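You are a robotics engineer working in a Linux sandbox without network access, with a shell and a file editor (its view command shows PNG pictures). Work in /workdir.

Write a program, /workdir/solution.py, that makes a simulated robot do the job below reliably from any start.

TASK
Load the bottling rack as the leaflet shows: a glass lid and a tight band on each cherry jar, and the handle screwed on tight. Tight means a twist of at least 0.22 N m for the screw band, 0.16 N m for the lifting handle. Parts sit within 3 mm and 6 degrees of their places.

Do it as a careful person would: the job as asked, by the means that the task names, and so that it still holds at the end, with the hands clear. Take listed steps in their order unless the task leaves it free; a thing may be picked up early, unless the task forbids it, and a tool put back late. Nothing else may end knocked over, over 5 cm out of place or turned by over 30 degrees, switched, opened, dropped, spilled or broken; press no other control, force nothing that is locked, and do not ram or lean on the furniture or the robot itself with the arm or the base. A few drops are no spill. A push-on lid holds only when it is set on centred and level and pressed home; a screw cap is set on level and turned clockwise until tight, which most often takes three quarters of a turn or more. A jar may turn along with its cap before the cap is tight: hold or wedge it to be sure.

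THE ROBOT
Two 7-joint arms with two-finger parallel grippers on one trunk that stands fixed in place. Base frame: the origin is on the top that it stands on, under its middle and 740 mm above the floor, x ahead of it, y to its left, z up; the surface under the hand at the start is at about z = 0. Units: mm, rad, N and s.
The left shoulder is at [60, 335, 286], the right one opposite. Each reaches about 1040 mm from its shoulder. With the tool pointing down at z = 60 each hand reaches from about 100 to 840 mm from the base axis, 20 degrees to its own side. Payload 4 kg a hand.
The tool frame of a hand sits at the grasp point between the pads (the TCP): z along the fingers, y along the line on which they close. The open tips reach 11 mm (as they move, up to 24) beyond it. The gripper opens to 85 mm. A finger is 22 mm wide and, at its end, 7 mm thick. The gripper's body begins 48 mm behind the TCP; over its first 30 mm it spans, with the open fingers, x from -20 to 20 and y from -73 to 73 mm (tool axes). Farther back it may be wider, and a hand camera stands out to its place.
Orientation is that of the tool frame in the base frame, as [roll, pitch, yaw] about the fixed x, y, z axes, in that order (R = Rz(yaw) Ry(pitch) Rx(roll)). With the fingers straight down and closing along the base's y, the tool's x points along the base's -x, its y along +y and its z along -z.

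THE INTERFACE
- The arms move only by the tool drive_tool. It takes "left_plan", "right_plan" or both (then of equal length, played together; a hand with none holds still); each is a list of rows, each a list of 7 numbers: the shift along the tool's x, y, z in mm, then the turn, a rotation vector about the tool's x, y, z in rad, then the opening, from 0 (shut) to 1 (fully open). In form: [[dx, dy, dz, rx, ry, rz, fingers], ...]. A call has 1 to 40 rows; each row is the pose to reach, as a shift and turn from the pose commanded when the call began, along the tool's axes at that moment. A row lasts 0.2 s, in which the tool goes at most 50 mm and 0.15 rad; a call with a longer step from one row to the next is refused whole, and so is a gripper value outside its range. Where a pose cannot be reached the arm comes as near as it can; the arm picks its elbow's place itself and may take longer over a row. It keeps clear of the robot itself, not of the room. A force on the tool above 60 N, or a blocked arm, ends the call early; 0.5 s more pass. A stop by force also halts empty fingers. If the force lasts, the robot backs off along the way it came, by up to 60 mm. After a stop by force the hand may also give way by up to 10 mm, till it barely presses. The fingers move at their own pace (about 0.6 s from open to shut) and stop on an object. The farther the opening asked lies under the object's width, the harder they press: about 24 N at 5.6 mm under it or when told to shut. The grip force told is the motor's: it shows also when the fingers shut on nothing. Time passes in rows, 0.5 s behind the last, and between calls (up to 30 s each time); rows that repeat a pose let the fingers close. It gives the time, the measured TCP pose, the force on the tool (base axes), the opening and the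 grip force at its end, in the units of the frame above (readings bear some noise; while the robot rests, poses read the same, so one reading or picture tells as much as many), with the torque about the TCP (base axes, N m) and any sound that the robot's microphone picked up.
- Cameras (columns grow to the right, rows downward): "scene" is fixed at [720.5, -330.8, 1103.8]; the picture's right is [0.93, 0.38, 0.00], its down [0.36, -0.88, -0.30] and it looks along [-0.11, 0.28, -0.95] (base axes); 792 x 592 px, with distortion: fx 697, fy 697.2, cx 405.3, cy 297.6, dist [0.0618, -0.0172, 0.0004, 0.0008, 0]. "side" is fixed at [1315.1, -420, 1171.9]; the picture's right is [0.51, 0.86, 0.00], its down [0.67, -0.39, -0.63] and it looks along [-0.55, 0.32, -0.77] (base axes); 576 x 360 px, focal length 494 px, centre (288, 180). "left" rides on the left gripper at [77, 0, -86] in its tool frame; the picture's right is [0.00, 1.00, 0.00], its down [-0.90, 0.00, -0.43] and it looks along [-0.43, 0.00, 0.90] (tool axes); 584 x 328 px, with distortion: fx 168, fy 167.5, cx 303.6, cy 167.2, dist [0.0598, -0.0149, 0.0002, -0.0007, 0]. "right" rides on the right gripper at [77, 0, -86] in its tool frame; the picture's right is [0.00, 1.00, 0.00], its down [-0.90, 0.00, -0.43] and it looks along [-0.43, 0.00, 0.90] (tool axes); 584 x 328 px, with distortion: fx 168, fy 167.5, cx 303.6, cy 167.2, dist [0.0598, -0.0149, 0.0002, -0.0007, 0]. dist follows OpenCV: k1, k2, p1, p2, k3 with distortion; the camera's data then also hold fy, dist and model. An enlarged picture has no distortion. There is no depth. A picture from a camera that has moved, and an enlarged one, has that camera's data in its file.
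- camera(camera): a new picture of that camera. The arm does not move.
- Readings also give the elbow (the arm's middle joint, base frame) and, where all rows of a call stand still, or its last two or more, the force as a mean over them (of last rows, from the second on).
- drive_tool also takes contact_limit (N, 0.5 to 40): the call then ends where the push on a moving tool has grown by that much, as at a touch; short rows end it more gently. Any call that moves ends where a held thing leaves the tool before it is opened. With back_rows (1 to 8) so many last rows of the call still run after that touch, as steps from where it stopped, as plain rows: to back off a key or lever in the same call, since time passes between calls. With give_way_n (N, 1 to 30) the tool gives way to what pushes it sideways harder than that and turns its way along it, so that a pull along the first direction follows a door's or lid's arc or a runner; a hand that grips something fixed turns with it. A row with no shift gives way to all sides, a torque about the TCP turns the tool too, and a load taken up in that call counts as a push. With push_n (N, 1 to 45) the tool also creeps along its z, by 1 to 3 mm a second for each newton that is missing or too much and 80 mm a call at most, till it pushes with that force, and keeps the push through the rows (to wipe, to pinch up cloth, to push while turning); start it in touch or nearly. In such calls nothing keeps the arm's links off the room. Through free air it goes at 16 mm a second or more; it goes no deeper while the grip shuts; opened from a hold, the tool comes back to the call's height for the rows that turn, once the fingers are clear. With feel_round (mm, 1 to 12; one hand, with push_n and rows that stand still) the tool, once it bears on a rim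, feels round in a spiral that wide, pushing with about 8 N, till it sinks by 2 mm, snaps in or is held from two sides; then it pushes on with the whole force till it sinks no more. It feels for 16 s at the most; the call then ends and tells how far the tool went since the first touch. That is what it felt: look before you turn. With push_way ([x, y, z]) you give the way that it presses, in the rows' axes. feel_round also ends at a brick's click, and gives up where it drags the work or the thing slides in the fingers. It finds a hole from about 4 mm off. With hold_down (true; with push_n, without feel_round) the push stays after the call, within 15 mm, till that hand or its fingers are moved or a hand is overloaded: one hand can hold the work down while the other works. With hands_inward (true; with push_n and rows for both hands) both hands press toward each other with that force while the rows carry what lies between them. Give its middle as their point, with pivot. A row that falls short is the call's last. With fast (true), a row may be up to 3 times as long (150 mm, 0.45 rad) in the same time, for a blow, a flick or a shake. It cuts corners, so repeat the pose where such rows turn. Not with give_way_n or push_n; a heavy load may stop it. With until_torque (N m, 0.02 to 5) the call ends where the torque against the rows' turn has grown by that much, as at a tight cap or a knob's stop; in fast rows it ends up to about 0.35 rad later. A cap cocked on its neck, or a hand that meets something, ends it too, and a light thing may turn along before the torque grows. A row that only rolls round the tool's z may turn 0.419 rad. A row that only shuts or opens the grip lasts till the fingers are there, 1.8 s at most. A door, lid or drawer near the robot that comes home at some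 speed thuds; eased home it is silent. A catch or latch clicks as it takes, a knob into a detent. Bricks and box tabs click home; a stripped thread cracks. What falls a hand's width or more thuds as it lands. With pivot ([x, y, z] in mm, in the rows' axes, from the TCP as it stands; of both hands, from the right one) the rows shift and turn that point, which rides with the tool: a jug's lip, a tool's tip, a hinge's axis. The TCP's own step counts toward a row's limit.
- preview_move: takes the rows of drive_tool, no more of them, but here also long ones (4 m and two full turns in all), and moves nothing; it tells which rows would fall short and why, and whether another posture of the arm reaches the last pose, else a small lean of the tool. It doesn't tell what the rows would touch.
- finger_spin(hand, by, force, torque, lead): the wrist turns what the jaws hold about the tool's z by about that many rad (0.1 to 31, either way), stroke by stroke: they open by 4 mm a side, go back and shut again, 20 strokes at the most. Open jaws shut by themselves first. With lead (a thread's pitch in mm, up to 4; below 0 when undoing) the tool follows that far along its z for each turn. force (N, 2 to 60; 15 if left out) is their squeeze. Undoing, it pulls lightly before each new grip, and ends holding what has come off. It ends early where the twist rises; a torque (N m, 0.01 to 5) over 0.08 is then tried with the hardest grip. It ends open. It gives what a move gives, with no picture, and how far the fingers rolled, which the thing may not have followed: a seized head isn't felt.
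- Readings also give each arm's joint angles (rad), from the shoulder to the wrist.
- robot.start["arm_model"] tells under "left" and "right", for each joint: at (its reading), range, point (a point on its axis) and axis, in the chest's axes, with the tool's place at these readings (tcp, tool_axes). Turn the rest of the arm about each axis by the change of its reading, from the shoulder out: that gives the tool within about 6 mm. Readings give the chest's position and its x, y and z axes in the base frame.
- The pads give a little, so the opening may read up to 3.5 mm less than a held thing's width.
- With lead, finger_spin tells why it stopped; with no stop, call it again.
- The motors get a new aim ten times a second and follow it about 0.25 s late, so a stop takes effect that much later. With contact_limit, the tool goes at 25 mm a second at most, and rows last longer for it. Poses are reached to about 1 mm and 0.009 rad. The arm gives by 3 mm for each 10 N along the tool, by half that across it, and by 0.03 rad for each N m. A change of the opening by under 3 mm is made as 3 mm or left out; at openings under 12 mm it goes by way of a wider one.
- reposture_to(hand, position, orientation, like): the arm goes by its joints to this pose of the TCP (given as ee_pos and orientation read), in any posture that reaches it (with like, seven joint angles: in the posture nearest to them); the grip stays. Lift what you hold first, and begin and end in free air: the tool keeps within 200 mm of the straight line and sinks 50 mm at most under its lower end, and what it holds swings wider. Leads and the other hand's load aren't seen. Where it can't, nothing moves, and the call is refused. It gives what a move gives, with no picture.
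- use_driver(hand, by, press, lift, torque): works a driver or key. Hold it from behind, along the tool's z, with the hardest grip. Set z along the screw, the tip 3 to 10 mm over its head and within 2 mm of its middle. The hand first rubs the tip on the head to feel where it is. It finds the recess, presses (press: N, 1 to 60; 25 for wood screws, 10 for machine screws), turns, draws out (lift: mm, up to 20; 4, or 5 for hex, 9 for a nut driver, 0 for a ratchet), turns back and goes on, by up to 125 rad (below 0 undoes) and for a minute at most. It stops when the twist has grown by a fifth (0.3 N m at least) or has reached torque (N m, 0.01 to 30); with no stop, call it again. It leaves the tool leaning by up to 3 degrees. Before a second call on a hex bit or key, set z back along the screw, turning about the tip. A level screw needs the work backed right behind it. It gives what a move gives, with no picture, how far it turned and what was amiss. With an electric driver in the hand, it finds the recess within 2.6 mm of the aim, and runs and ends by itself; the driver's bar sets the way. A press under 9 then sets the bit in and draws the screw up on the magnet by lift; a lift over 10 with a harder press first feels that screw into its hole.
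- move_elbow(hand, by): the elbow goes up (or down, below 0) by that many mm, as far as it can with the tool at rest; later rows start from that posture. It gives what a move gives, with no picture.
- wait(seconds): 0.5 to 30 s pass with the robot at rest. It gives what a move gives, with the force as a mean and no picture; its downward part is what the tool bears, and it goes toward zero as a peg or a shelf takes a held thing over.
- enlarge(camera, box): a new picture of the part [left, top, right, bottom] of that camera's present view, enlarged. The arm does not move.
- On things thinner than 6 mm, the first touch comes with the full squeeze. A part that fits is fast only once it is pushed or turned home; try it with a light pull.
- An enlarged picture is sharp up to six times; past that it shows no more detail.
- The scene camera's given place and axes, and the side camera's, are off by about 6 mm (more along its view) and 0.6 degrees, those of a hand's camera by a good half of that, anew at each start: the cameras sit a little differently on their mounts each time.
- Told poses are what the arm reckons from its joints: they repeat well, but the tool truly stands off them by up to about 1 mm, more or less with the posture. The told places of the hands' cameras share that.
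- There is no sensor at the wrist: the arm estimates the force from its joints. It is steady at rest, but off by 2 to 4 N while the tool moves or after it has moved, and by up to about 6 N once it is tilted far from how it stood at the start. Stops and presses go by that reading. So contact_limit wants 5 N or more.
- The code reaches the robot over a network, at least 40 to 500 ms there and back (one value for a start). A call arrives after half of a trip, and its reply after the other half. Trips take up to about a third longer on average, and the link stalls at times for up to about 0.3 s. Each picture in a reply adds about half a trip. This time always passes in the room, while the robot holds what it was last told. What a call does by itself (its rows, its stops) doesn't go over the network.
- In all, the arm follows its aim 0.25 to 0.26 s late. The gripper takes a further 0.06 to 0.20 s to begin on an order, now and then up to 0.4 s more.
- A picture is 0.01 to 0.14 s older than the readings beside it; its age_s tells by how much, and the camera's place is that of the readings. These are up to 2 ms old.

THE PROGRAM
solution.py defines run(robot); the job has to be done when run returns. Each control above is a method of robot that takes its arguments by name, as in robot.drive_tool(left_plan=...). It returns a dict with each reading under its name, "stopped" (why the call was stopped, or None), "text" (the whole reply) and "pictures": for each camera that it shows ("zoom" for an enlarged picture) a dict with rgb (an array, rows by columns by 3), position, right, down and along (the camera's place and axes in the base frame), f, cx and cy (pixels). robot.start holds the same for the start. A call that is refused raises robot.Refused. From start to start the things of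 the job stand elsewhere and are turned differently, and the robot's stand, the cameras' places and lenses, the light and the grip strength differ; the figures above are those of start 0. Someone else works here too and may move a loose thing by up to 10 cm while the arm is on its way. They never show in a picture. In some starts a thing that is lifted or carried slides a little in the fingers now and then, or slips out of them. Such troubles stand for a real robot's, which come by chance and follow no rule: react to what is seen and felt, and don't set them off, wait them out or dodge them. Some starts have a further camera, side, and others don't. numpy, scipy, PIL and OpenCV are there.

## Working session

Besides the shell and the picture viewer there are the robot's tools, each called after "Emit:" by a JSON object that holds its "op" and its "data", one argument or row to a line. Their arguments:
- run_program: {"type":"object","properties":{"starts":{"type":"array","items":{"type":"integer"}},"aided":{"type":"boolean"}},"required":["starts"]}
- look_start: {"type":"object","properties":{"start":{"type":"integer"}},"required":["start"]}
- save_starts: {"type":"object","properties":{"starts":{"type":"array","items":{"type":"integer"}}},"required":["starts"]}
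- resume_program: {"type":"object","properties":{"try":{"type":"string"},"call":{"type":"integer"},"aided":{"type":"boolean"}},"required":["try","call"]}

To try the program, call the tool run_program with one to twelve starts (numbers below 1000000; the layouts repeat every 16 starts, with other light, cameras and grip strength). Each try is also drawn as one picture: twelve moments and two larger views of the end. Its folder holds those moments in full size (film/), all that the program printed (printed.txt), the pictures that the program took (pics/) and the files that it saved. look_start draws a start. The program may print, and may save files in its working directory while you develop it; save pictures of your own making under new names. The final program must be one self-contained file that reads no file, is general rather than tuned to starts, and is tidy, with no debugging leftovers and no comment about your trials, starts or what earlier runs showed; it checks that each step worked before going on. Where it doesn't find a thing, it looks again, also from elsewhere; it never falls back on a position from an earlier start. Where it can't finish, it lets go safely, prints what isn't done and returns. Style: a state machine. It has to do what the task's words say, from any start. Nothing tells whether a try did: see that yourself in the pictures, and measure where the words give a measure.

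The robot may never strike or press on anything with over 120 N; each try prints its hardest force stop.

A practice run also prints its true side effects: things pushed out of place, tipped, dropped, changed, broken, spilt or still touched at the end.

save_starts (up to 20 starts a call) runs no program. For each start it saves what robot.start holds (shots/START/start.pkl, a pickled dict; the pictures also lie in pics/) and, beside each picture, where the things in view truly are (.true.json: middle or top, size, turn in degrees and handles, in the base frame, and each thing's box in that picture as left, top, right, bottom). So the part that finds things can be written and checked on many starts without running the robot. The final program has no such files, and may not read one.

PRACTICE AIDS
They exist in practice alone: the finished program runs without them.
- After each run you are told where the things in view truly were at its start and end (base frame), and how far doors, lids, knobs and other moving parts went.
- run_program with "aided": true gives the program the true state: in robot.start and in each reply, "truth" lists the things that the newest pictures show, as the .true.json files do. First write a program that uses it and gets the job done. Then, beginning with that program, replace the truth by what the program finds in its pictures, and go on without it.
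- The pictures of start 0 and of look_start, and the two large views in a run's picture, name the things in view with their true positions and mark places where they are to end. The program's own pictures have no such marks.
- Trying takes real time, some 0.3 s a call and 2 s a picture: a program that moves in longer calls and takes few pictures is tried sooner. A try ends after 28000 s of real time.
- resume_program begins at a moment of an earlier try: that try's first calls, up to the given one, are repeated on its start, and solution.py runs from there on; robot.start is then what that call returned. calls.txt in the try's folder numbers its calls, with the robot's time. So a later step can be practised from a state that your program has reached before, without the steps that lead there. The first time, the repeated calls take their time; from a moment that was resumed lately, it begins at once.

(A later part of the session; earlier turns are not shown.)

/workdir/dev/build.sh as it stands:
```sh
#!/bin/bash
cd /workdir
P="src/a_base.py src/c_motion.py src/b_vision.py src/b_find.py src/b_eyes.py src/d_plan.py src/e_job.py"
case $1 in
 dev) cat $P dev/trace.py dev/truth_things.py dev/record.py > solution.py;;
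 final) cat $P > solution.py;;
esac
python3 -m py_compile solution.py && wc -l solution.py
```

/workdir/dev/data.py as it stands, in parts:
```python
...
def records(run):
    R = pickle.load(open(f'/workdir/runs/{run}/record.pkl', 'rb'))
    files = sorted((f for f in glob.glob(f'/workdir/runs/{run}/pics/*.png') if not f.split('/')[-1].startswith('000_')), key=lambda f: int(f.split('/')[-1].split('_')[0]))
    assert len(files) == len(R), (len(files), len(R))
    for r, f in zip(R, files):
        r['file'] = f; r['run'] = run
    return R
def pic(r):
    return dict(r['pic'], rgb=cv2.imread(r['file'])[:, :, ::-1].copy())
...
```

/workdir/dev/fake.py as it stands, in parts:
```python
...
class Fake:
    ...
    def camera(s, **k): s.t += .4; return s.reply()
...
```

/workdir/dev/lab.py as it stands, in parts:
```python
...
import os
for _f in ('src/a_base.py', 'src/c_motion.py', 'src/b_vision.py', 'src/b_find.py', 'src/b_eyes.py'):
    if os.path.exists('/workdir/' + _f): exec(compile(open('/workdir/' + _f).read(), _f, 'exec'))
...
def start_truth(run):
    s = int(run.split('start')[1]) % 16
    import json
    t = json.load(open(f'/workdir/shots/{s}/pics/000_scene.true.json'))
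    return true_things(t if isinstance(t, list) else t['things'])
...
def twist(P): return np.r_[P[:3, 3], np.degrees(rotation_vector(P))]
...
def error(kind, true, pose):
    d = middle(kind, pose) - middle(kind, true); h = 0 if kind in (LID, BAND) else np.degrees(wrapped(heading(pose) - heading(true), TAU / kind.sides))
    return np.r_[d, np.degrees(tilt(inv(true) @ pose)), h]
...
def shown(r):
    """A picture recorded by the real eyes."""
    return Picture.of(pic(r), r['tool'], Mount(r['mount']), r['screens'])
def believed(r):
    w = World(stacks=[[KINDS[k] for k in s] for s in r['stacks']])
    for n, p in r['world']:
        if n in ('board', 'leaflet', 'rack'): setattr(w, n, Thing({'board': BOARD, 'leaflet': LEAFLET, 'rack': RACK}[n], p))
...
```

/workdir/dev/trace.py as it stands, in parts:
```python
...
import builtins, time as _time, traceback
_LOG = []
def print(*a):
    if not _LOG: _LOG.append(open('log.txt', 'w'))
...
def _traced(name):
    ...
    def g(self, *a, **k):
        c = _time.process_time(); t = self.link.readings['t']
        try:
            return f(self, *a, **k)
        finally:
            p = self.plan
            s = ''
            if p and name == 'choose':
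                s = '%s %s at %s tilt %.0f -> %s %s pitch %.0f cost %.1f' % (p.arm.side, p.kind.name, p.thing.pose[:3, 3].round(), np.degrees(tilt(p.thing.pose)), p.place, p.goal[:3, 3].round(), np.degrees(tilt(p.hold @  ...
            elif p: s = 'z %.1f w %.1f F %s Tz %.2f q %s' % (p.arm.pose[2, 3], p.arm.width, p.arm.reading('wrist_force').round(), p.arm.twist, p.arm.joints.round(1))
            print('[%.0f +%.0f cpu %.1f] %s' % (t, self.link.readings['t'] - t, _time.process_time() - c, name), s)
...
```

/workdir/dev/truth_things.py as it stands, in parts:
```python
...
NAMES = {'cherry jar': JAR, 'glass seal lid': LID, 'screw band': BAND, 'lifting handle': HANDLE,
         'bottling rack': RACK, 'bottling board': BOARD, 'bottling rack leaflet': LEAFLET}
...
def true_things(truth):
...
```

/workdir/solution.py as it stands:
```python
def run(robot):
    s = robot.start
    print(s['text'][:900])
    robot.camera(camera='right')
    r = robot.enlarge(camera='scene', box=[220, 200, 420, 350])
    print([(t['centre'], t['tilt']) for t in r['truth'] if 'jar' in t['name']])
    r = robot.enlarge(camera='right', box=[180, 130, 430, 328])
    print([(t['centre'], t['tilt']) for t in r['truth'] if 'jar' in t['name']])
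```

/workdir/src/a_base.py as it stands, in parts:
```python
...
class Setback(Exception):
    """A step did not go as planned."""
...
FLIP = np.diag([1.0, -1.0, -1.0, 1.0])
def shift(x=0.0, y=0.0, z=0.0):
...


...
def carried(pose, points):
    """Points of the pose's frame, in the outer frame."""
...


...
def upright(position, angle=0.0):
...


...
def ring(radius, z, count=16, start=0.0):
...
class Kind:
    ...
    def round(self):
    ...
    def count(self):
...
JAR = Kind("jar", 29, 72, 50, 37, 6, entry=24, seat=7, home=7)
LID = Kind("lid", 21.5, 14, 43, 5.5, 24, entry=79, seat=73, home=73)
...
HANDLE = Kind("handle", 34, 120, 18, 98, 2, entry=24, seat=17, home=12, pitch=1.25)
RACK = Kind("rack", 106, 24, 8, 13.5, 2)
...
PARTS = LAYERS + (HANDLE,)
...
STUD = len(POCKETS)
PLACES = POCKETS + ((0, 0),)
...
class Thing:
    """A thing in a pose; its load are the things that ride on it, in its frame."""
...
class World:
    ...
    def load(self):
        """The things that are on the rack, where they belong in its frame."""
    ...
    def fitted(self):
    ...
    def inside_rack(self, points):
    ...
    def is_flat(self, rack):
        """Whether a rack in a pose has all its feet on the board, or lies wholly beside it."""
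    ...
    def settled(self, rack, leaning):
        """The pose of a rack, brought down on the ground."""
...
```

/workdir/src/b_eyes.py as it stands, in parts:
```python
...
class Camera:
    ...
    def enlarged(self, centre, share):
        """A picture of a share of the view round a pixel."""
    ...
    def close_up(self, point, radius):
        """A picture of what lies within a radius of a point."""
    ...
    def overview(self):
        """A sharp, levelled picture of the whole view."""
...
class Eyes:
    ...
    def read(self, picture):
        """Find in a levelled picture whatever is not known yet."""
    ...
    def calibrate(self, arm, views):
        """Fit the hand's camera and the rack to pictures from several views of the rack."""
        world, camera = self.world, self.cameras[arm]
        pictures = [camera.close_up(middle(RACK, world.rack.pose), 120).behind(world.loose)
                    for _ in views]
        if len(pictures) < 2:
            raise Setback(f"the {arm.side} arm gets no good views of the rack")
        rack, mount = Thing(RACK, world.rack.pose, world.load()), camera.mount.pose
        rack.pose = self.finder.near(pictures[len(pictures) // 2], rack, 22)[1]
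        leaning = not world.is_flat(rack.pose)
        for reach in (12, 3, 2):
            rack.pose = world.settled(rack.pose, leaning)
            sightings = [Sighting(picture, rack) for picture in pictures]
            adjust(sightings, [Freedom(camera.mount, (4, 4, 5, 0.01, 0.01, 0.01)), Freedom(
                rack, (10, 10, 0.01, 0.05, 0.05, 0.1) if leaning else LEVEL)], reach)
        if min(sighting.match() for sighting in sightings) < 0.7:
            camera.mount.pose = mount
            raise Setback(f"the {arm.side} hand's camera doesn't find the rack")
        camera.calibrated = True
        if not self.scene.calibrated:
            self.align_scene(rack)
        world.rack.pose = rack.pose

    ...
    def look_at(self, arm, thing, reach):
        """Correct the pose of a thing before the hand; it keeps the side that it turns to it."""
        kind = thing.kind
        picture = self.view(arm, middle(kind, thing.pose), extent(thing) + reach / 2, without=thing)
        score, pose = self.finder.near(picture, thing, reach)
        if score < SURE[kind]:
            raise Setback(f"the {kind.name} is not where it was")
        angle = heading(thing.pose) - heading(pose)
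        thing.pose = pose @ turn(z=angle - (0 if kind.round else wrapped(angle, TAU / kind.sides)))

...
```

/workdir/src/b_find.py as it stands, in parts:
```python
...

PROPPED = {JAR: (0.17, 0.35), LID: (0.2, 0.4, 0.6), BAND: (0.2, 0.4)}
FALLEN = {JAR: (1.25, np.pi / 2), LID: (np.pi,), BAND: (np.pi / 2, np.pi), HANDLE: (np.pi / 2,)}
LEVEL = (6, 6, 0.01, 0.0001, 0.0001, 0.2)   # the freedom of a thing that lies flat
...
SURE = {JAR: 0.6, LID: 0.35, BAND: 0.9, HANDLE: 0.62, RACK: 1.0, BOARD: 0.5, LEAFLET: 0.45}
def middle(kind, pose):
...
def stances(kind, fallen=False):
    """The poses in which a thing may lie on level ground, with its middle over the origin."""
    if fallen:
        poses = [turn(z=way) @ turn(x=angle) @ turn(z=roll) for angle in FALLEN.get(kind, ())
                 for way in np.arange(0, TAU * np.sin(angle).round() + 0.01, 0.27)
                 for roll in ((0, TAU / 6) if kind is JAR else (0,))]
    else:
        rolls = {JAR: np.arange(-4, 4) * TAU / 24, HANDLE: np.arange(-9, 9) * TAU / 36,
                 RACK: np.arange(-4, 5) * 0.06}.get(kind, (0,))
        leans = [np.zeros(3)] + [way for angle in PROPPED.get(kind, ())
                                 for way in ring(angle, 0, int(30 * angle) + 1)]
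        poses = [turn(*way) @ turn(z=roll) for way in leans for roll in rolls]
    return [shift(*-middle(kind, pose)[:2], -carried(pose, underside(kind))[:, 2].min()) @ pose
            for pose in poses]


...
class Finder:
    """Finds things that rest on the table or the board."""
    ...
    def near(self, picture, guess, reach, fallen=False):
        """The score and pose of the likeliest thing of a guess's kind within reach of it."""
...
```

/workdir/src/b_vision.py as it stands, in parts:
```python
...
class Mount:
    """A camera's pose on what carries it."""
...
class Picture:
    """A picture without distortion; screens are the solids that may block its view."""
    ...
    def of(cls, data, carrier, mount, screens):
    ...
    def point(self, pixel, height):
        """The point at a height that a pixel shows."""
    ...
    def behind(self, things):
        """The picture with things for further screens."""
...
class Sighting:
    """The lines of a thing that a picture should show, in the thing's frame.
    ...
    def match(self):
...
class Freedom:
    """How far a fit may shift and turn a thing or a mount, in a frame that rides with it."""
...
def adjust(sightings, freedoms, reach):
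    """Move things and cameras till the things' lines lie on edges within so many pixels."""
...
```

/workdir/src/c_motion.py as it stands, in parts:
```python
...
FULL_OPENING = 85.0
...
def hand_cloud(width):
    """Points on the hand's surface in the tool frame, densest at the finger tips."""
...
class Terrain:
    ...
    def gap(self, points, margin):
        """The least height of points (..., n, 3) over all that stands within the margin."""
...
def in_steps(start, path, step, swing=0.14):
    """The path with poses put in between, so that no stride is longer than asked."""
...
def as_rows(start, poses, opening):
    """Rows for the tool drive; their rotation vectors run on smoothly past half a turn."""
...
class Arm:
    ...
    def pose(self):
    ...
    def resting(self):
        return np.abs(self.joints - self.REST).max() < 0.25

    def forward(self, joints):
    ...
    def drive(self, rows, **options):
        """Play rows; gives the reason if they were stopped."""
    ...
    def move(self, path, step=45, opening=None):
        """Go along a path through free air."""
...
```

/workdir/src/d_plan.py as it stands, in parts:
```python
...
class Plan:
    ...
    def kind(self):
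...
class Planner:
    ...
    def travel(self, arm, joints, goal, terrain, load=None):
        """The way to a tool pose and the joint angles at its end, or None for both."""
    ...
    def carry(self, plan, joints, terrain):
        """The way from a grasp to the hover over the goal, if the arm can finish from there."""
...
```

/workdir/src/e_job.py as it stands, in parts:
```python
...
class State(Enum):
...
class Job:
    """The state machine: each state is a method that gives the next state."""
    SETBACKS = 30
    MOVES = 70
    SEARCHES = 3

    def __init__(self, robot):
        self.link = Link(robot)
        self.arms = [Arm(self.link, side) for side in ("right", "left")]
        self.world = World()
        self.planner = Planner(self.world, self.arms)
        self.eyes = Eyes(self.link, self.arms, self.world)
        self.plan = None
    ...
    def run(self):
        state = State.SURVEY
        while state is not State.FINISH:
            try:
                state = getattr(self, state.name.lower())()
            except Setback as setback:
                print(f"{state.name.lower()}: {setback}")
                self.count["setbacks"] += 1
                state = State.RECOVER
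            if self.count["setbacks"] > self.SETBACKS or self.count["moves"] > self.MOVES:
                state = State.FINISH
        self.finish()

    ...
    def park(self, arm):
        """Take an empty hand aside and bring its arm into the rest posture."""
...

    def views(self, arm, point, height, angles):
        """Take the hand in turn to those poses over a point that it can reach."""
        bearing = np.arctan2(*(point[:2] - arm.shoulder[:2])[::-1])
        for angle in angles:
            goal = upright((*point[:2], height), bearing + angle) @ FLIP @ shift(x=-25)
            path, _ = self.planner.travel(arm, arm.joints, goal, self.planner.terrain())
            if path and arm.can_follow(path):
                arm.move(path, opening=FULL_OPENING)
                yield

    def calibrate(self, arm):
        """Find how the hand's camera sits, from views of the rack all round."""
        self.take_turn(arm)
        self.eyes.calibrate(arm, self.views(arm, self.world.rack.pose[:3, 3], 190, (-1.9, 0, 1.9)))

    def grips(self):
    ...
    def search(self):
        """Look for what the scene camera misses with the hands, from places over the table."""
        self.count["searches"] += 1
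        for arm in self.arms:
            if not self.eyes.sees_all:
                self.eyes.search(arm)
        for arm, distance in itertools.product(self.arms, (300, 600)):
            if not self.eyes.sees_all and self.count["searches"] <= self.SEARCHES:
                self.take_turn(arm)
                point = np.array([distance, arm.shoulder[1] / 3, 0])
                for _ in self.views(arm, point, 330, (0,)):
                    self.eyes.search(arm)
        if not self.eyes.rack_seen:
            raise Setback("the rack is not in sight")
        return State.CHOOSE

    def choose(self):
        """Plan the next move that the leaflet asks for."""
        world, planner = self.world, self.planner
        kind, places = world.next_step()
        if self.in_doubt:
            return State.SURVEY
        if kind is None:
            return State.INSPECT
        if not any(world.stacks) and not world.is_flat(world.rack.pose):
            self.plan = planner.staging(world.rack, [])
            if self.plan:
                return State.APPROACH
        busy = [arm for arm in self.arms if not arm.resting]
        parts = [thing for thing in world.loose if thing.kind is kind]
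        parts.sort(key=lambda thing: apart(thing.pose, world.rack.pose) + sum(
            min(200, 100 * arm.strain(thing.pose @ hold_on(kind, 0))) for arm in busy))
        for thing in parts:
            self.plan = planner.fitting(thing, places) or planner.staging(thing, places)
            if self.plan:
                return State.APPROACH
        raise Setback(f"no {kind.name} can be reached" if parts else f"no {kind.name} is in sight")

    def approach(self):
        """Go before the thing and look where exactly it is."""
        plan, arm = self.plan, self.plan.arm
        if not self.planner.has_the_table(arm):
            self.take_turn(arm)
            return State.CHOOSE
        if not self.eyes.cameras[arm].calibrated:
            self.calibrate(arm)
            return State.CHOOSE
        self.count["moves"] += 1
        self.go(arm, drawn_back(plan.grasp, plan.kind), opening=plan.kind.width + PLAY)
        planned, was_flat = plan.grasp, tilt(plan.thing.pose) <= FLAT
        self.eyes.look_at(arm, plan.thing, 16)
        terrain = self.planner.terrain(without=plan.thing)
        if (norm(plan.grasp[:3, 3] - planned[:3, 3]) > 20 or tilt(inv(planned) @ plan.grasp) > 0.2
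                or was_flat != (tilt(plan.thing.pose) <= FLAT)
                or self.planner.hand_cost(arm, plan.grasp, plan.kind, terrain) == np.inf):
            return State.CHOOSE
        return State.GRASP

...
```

View /tmp/m.png

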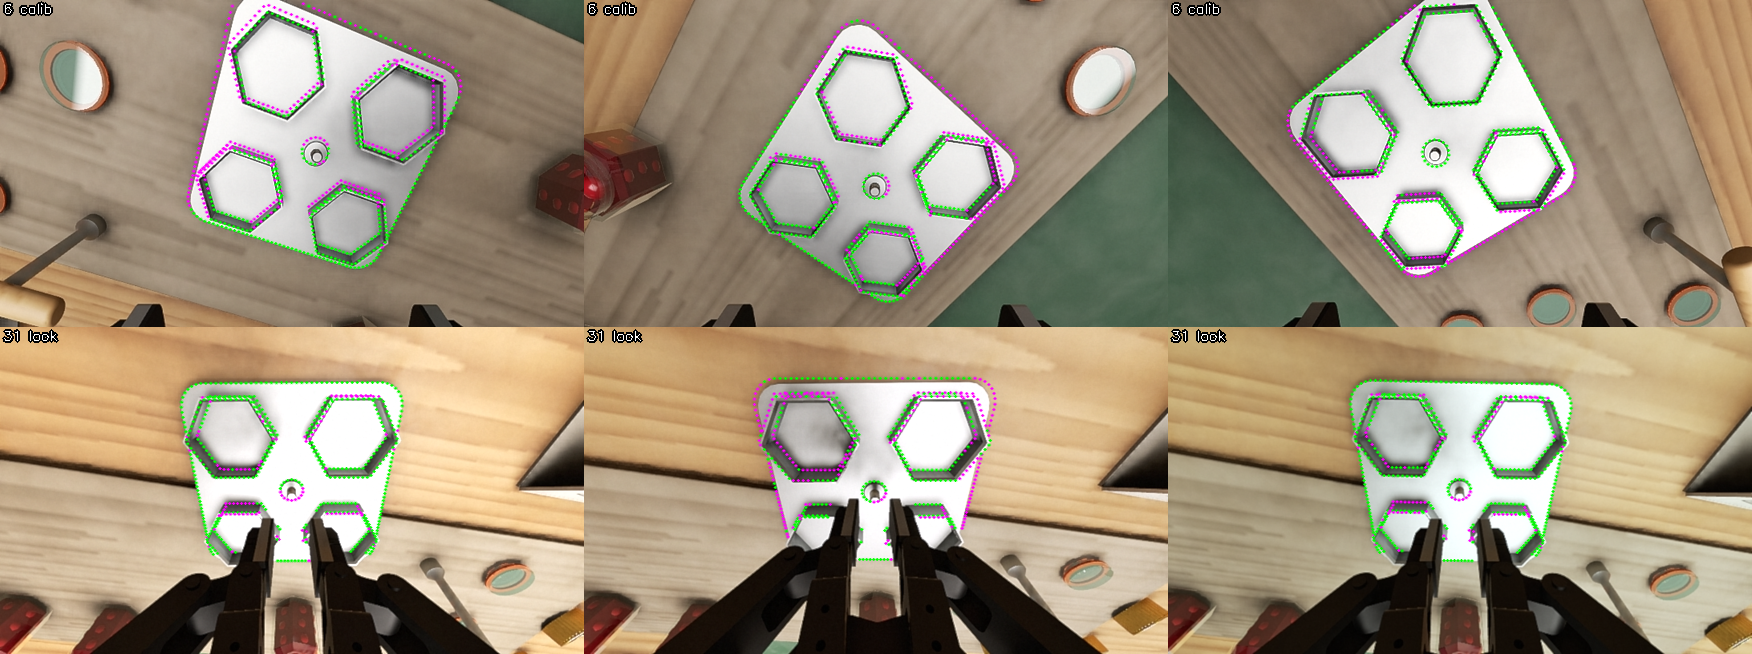

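```bash
cd /workdir && python3 - <<'E'
import re
def sub(f, a, b):
    s=open(f).read(); assert s.count(a)==1,(f,a,s.count(a)); open(f,'w').write(s.replace(a,b))
sub('src/c_motion.py','''        return np.abs(self.joints - self.REST).max() < 0.25
''','''        return norm(self.pose[:3, 3] - self.rest[:3, 3]) < 30 and (
            np.abs(self.joints - self.REST)[[1, 3, 4, 5, 6]].max() < 0.4)

    @property
    def cramped(self):
        """Whether the elbow has swung far round or the wrist is near to flipping over."""
        joints = self.joints
        return not self.resting and (abs(joints[4]) > 1.3 or joints[5] < 0.35)
''')
sub('src/e_job.py','''            if self.count["setbacks"] > self.SETBACKS or self.count["moves"] > self.MOVES:
''','''            self.count["steps"] += 1
            if self.count["setbacks"] > self.SETBACKS or self.count["steps"] > self.STEPS:
''')
sub('src/e_job.py','''    SETBACKS = 30
    MOVES = 70
''','''    SETBACKS = 16
    STEPS = 420
''')
sub('src/e_job.py','''        self.count["moves"] += 1
''','')
sub('src/e_job.py','''        if kind is None:
            return State.INSPECT
''','''        if kind is None:
            return State.INSPECT
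        for arm in self.arms:
            if arm.cramped:
                self.park(arm)
''')
sub('src/e_job.py','''    def views(self, arm, point, height, angles):
        """Take the hand in turn to those poses over a point that it can reach."""
        bearing = np.arctan2(*(point[:2] - arm.shoulder[:2])[::-1])
        for angle in angles:
            goal = upright((*point[:2], height), bearing + angle) @ FLIP @ shift(x=-25)
            path, _ = self.planner.travel(arm, arm.joints, goal, self.planner.terrain())
''','''    def views(self, arm, point, stations):
        """Take the hand in turn to those stations round a point that it can reach.

        A station is a heading from the arm's own, a height and a distance to the side."""
        bearing = np.arctan2(*(point[:2] - arm.shoulder[:2])[::-1])
        terrain = self.planner.terrain()
        for angle, height, side in stations:
            goal = upright((*point[:2], height), bearing + angle) @ FLIP @ shift(-25, side)
            goal[2, 3] += max(25 - terrain.gap(carried(goal, hand_cloud(FULL_OPENING)), 30), 0)
            path, _ = self.planner.travel(arm, arm.joints, goal, terrain)
''')
sub('src/e_job.py','''        self.eyes.calibrate(arm, self.views(arm, self.world.rack.pose[:3, 3], 190, (-1.9, 0, 1.9)))
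''','''        stations = (-1.9, 130, 35), (0, 230, 0), (0, 120, 0), (1.9, 130, -35)
        self.eyes.calibrate(arm, self.views(arm, self.world.rack.pose[:3, 3], stations))
''')
sub('src/e_job.py','self.views(arm, point, 330, (0,))','self.views(arm, point, [(0, 330, 0)])')
sub('src/b_eyes.py','''            adjust(sightings, [Freedom(camera.mount, (4, 4, 5, 0.01, 0.01, 0.01)), Freedom(
                rack, (10, 10, 0.01, 0.05, 0.05, 0.1) if leaning else LEVEL)], reach)
''','''            adjust(sightings, [
                Freedom(camera.mount, (4, 4, 5, 0.005, 0.005, 0.0004), inv(mount) @ shift(*mount[:3, 3])),
                Freedom(rack, (10, 10, 0.01, 0.05, 0.05, 0.1) if leaning else LEVEL)], reach)
''')
sub('src/b_find.py','BAND: (0.2, 0.4)}','BAND: (0.2, 0.4), RACK: (0.07,)}')
sub('src/b_find.py','ring(angle, 0, int(30 * angle) + 1)','ring(angle, 0, max(int(30 * angle) + 1, 6))')
sub('src/b_eyes.py','''        if score < SURE[kind]:
            raise Setback(f"the {kind.name} is not where it was")''','''        if score < 0.8 * SURE[kind]:
            raise Setback(f"the {kind.name} is not where it was")''')
sub('dev/trace.py','''        c = _time.process_time(); t = self.link.readings['t']
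''','''        c = _time.process_time(); t = self.link.readings['t']
        if _time.time() - _T0 > 4800 and name != 'finish':
            print('WALL CLOCK'); return State.FINISH
''')
sub('dev/trace.py','_LOG = []\n','_LOG = []; _T0 = _time.time()\n')
E
cat > /tmp/q.py <<'E'
exec(open('/workdir/dev/lab.py').read())
import types
for run in ['015_start%d'%s for s in (1,2,6,7,12,13,31)]:
    R=records(run); start_truth(run)
    C=[r for r in R if r['tag']=='calib']
    for cam in ('left','right'):
        c=[r for r in C if r['cam']==cam][:3]
        if len(c)<3: continue
        out=[]
        for sp in ((4,4,5,.01,.01,.01),(4,4,5,.005,.005,.0004),(4,4,5,.001,.001,.0004)):
            w=believed(c[0]); m=Mount(c[0]['mount']); mount=m.pose
            pics=[Picture.of(pic(r),r['tool'],m,r['screens']).behind(w.loose) for r in c]
            rack=Thing(RACK,w.rack.pose,w.load()); rack.pose=Finder(w).near(pics[1],rack,22)[1]; leaning=not w.is_flat(rack.pose)
            for reach in (12,3,2):
                rack.pose=w.settled(rack.pose,leaning); S=[Sighting(p,rack) for p in pics]
                adjust(S,[Freedom(m,sp,inv(mount)@shift(*mount[:3,3])),Freedom(rack,(10,10,.01,.05,.05,.1) if leaning else LEVEL)],reach)
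            T=[t for t in true_things(c[0]['truth']) if t.kind is RACK][0]
            F=inv(mount)@shift(*mount[:3,3])
            out.append('%s yaw %.1f m %.2f'%(twist(inv(F)@inv(mount)@m.pose@F).round(1), error(RACK,T.pose,rack.pose)[4], min(s.match() for s in S)))
        print(run[4:],cam,' | '.join(out))
R=records('015_start31'); start_truth('015_start31')
for r in [r for r in R if r['tag']=='look'][:8]:
    w=believed(r); p=shown(r); t0=time.time(); s,P=Finder(w).near(p,Thing(RACK,r['guess']),r['reach']); T=[t for t in true_things(r['truth']) if t.kind is RACK][0]
    print('%.2f'%s, error(RACK,T.pose,P), '%.1fs'%(time.time()-t0))
E
OMP_NUM_THREADS=1 python3 /tmp/q.py
```

```text
start1 left [-1.1  4.5  2.7  0.4  0.   1.3] yaw -1.6 m 1.23 | [-1.   3.4  2.7  0.4  0.   0. ] yaw -0.3 m 1.22 | [-0.9  2.7  2.7  0.2  0.   0. ] yaw -0.3 m 1.21
start1 right [-2.8 -1.4 -1.8  0.3  0.   0.4] yaw -0.4 m 1.40 | [-2.8 -1.7 -1.8  0.3  0.   0. ] yaw -0.0 m 1.40 | [-2.7 -2.6 -1.8  0.1  0.   0. ] yaw -0.0 m 1.39
start2 left [ 5.2 -0.1 -7.2  0.   0.  -0.1] yaw 0.1 m 1.26 | [ 5.2 -0.  -7.2  0.   0.  -0. ] yaw 0.0 m 1.25 | [ 5.2 -0.  -7.2  0.   0.  -0. ] yaw 0.0 m 1.25
start2 right [ 2.4 -0.1  2.   0.1 -0.1 -0.5] yaw 0.7 m 1.44 | [ 2.4  0.3  2.   0.1 -0.1 -0. ] yaw 0.3 m 1.44 | [ 2.   0.1  2.   0.  -0.1 -0. ] yaw 0.3 m 1.44
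start6 left [ 4.2 -1.3 -0.9 -0.  -0.2 -0.1] yaw 0.1 m 1.33 | [ 4.2 -1.2 -0.9 -0.  -0.2 -0. ] yaw 0.0 m 1.33 | [ 3.7 -1.1 -1.  -0.  -0.1 -0. ] yaw 0.0 m 1.33
start6 right [ 0.  -2.8 -3.9 -0.1  0.3 -2.5] yaw 2.2 m 1.46 | [ 0.1 -0.6 -3.9 -0.1  0.3 -0. ] yaw -0.2 m 1.42 | [ 1.  -0.3 -3.7 -0.1  0.1 -0. ] yaw -0.2 m 1.41
start7 left [-0.5  0.3 -1.1  0.  -0.4 -0.1] yaw -0.3 m 1.31 | [-0.5  0.5 -1.1  0.  -0.4 -0. ] yaw -0.5 m 1.31 | [-1.3  0.4 -1.3  0.  -0.2 -0. ] yaw -0.5 m 1.29
start7 right [-0.5 -0.8 -4.   0.1  0.2  0.4] yaw -0.5 m 1.45 | [-0.5 -1.2 -4.   0.1  0.2  0. ] yaw -0.1 m 1.45 | [ 0.  -1.4 -3.8  0.   0.1  0. ] yaw -0.1 m 1.44
start12 left [-0.4  1.7 -1.9 -0.   0.1  0. ] yaw -0.0 m 1.46 | [-0.3  1.6 -1.9 -0.   0.1  0. ] yaw -0.0 m 1.46 | [ 0.   1.7 -1.8 -0.   0.   0. ] yaw -0.0 m 1.46
start12 right [ 1.4  1.8 -0.8 -0.3 -0.4 -0.5] yaw 0.6 m 1.31 | [ 1.4  2.3 -0.8 -0.3 -0.4 -0. ] yaw 0.1 m 1.31 | [ 0.7  2.6 -0.9 -0.2 -0.2 -0. ] yaw 0.1 m 1.30
start13 left [-0.6 -0.4  0.8 -0.2 -0.4 -0.4] yaw 0.1 m 1.44 | [-0.7 -0.1  0.8 -0.2 -0.4 -0. ] yaw -0.3 m 1.44 | [-1.7  0.3  0.5 -0.1 -0.1 -0. ] yaw -0.3 m 1.44
start13 right [ 0.1 -0.7 -0.1 -0.4  0.3 -0.2] yaw 0.0 m 1.24 | [ 0.2 -0.5 -0.1 -0.4  0.3 -0. ] yaw -0.2 m 1.24 | [ 0.6  0.3  0.  -0.2  0.1 -0. ] yaw -0.2 m 1.23
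start31 left [-0.9 -2.8  0.1 -0.  -0.4  0.1] yaw 0.2 m 1.38 | [-1.  -3.   0.1 -0.  -0.4  0. ] yaw 0.3 m 1.38 | [-2.  -2.9 -0.2 -0.  -0.2  0. ] yaw 0.3 m 1.37
start31 right [ 0.6 -0.4  0.1  0.4  0.  -0.8] yaw 1.3 m 1.30 | [ 0.7  0.2  0.1  0.4 -0.  -0. ] yaw 0.6 m 1.29 | [ 0.6 -0.9  0.   0.1  0.  -0. ] yaw 0.6 m 1.29
1.81 [-0.27 -0.35  0.35  1.    0.33] 0.5s
1.64 [-0.19 -0.68  0.27  1.03  0.26] 0.3s
1.82 [ 0.9  -0.66 -0.01  0.95  1.35] 0.5s
1.88 [ 1.09 -0.41  0.01  1.01  1.33] 0.6s
1.84 [ 0.97 -0.75 -0.13  0.89  1.38] 0.5s
1.82 [ 1.16 -0.61  0.04  0.92  1.34] 0.5s
1.52 [-0.13 -0.6  -0.54  1.18  1.41] 0.5s
1.50 [-0.09 -0.33  0.45  0.91  1.34] 0.3s
```

```bash
cd /workdir && cat > dev/mess.py <<'E'

# ---- development only: lets go of things on the way, and records where they end
import random
JUNK = Kind("junk", 42, 0, 0, 0, 1)
_carry = Job.carry
def _messy(self):
    plan, arm, w = self.plan, self.plan.arm, self.world
    if not hasattr(self, 'rng'):
        seed = int(abs(self.link.robot.start['left_ee_pos'][0]) * 10); self.rng = random.Random(seed); self.jars = MODE(self)
    rng = self.rng; kind = plan.kind
    if plan.place is None or kind is JAR and not self.jars or kind is JAR and rng.random() < 0.2 or kind is LID and sum(len(s) == 2 for s in w.stacks) < 1:
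        return _carry(self)
    path = self.planner.carry(plan, arm.joints, self.planner.terrain(without=plan.thing))
    poses = in_steps(arm.pose, path, 30) + [path[-1]]
    base = arm.pose[2, 3]
    hot = [k for k, p in enumerate(poses) if p[2, 3] - base > 24 or w.inside_rack(p[:3, 3]) > -30]
    k = rng.choice(hot)
    rows = as_rows(arm.pose, (poses + [poses[-1]] * 3)[:k + 3], 0.0)[:40]
    arm.opening = (kind.width + 5) / 85
    for r in rows[max(k - 1, 0):]: r[6] = arm.opening
    before = [np.array(t['centre']) for t in self.link.readings['truth'] if NAMES.get(t['name']) is kind and norm(np.array(t['centre'])[:2] - plan.thing.pose[:2, 3]) > 12]
    arm.drive(rows)
    at = arm.pose
    _CTX['meta'] = dict(tag='dropped', kind=kind.name, guess=at @ inv(plan.hold)); self.eyes.cameras[arm].enlarged(np.array([292, 164]), 1)
    self.holding = self.at_work = False
    arm.move([shift(z=max(0, 200 - at[2, 3])) @ at], opening=85)
    w.loose.remove(plan.thing)
    self.park(arm)
    _CTX['meta'] = dict(tag='mess', kind=kind.name, guess=at @ inv(plan.hold)); self.eyes.scene.overview()
    self.eyes.scene.enlarged(np.array([396, 296]), 1)
    T = [t for t in self.link.readings['truth'] if NAMES.get(t['name']) is kind]
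    self.known = getattr(self, 'known', [])
    others = [middle(kind, t.pose) for t in w.loose + w.fitted() if t.kind is kind] + [c for kk, c in self.known if kk is kind]
    t = max(T, key=lambda t: min([norm(np.array(t['centre']) - o) for o in others] + [999]), default=None)
    far = t and min([norm(np.array(t['centre']) - o) for o in others] + [999])
    rel = lambda p: carried(inv(w.rack.pose), p).round()
    if t and far > 9:
        c = np.array(t['centre']); self.known.append((kind, c))
        print('DROP', kind.name, 'row %d/%d hot %d' % (k, len(poses), len(hot)), 'from', rel((poses[k] @ inv(plan.hold))[:3, 3]), 'to', rel(c), 'tilt', t['tilt'], 'place', PLACES[plan.place])
        w.loose.append(Thing(replace(JUNK, height=c[2] + 30), shift(*c[:2])))
        try:
            for _ in self.views(arm, c, [(rng.uniform(-2, -0.5), c[2] + 130, 20), (rng.uniform(0.5, 2), c[2] + 110, -20)]):
                _CTX['meta'] = dict(tag='fallen', kind=kind.name, centre=c); self.eyes.cameras[arm].close_up(c, 90)
        except Setback as e: print('views', e)
    else:
        print('DROP', kind.name, 'row %d/%d hot %d' % (k, len(poses), len(hot)), 'from', rel((poses[k] @ inv(plan.hold))[:3, 3]), 'LOST')
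    self.skip = getattr(self, 'skip', Counter()); self.skip[kind] += 1
    if kind is JAR: self.blocked = getattr(self, 'blocked', []) + [plan.place]
    return State.CHOOSE
Job.carry = _messy
_choose = Job.choose
def _chosen(self):
    w = self.world
    left = [k for k in PARTS if any(t.kind is k for t in w.loose)]
    if not left or getattr(self, 'jars', False) and left[0] is not JAR: return State.FINISH
    k = left[0]
    places = [STUD] if k is HANDLE else [p for p in range(4) if (not w.stacks[p] and p not in getattr(self, 'blocked', []) if k is JAR else w.stacks[p][-1:] != [k])]
    w.next_step = lambda: (k, places)
    return _choose(self)
Job.choose = _chosen
Job.recover = lambda self: State.FINISH
Job.park = _park
MODE = lambda job: abs(job.link.robot.start['left_ee_pos'][0] * 10) % 2 < 1
_run2 = run
def run(robot):
    _run2(robot)
    builtins.print('\n'.join(l for l in open('log.txt').read().split('\n') if l.startswith('DROP')))
E
python3 - <<'E'
import pickle
for s in range(16,32):
    st=pickle.load(open(f'/workdir/shots/{s}/start.pkl','rb')); print(s, 'jars' if abs(st['left_ee_pos'][0]*10)%2<1 else 'rest', end='; ')
E
dev/build.sh dev && cat dev/mess.py >> solution.py && python3 -m py_compile solution.py
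```

```text
16 rest; 17 jars; 18 jars; 19 jars; 20 jars; 21 jars; 22 rest; 23 jars; 24 jars; 25 jars; 26 jars; 27 jars; 28 jars; 29 rest; 30 jars; 31 jars; 2259 solution.py
```

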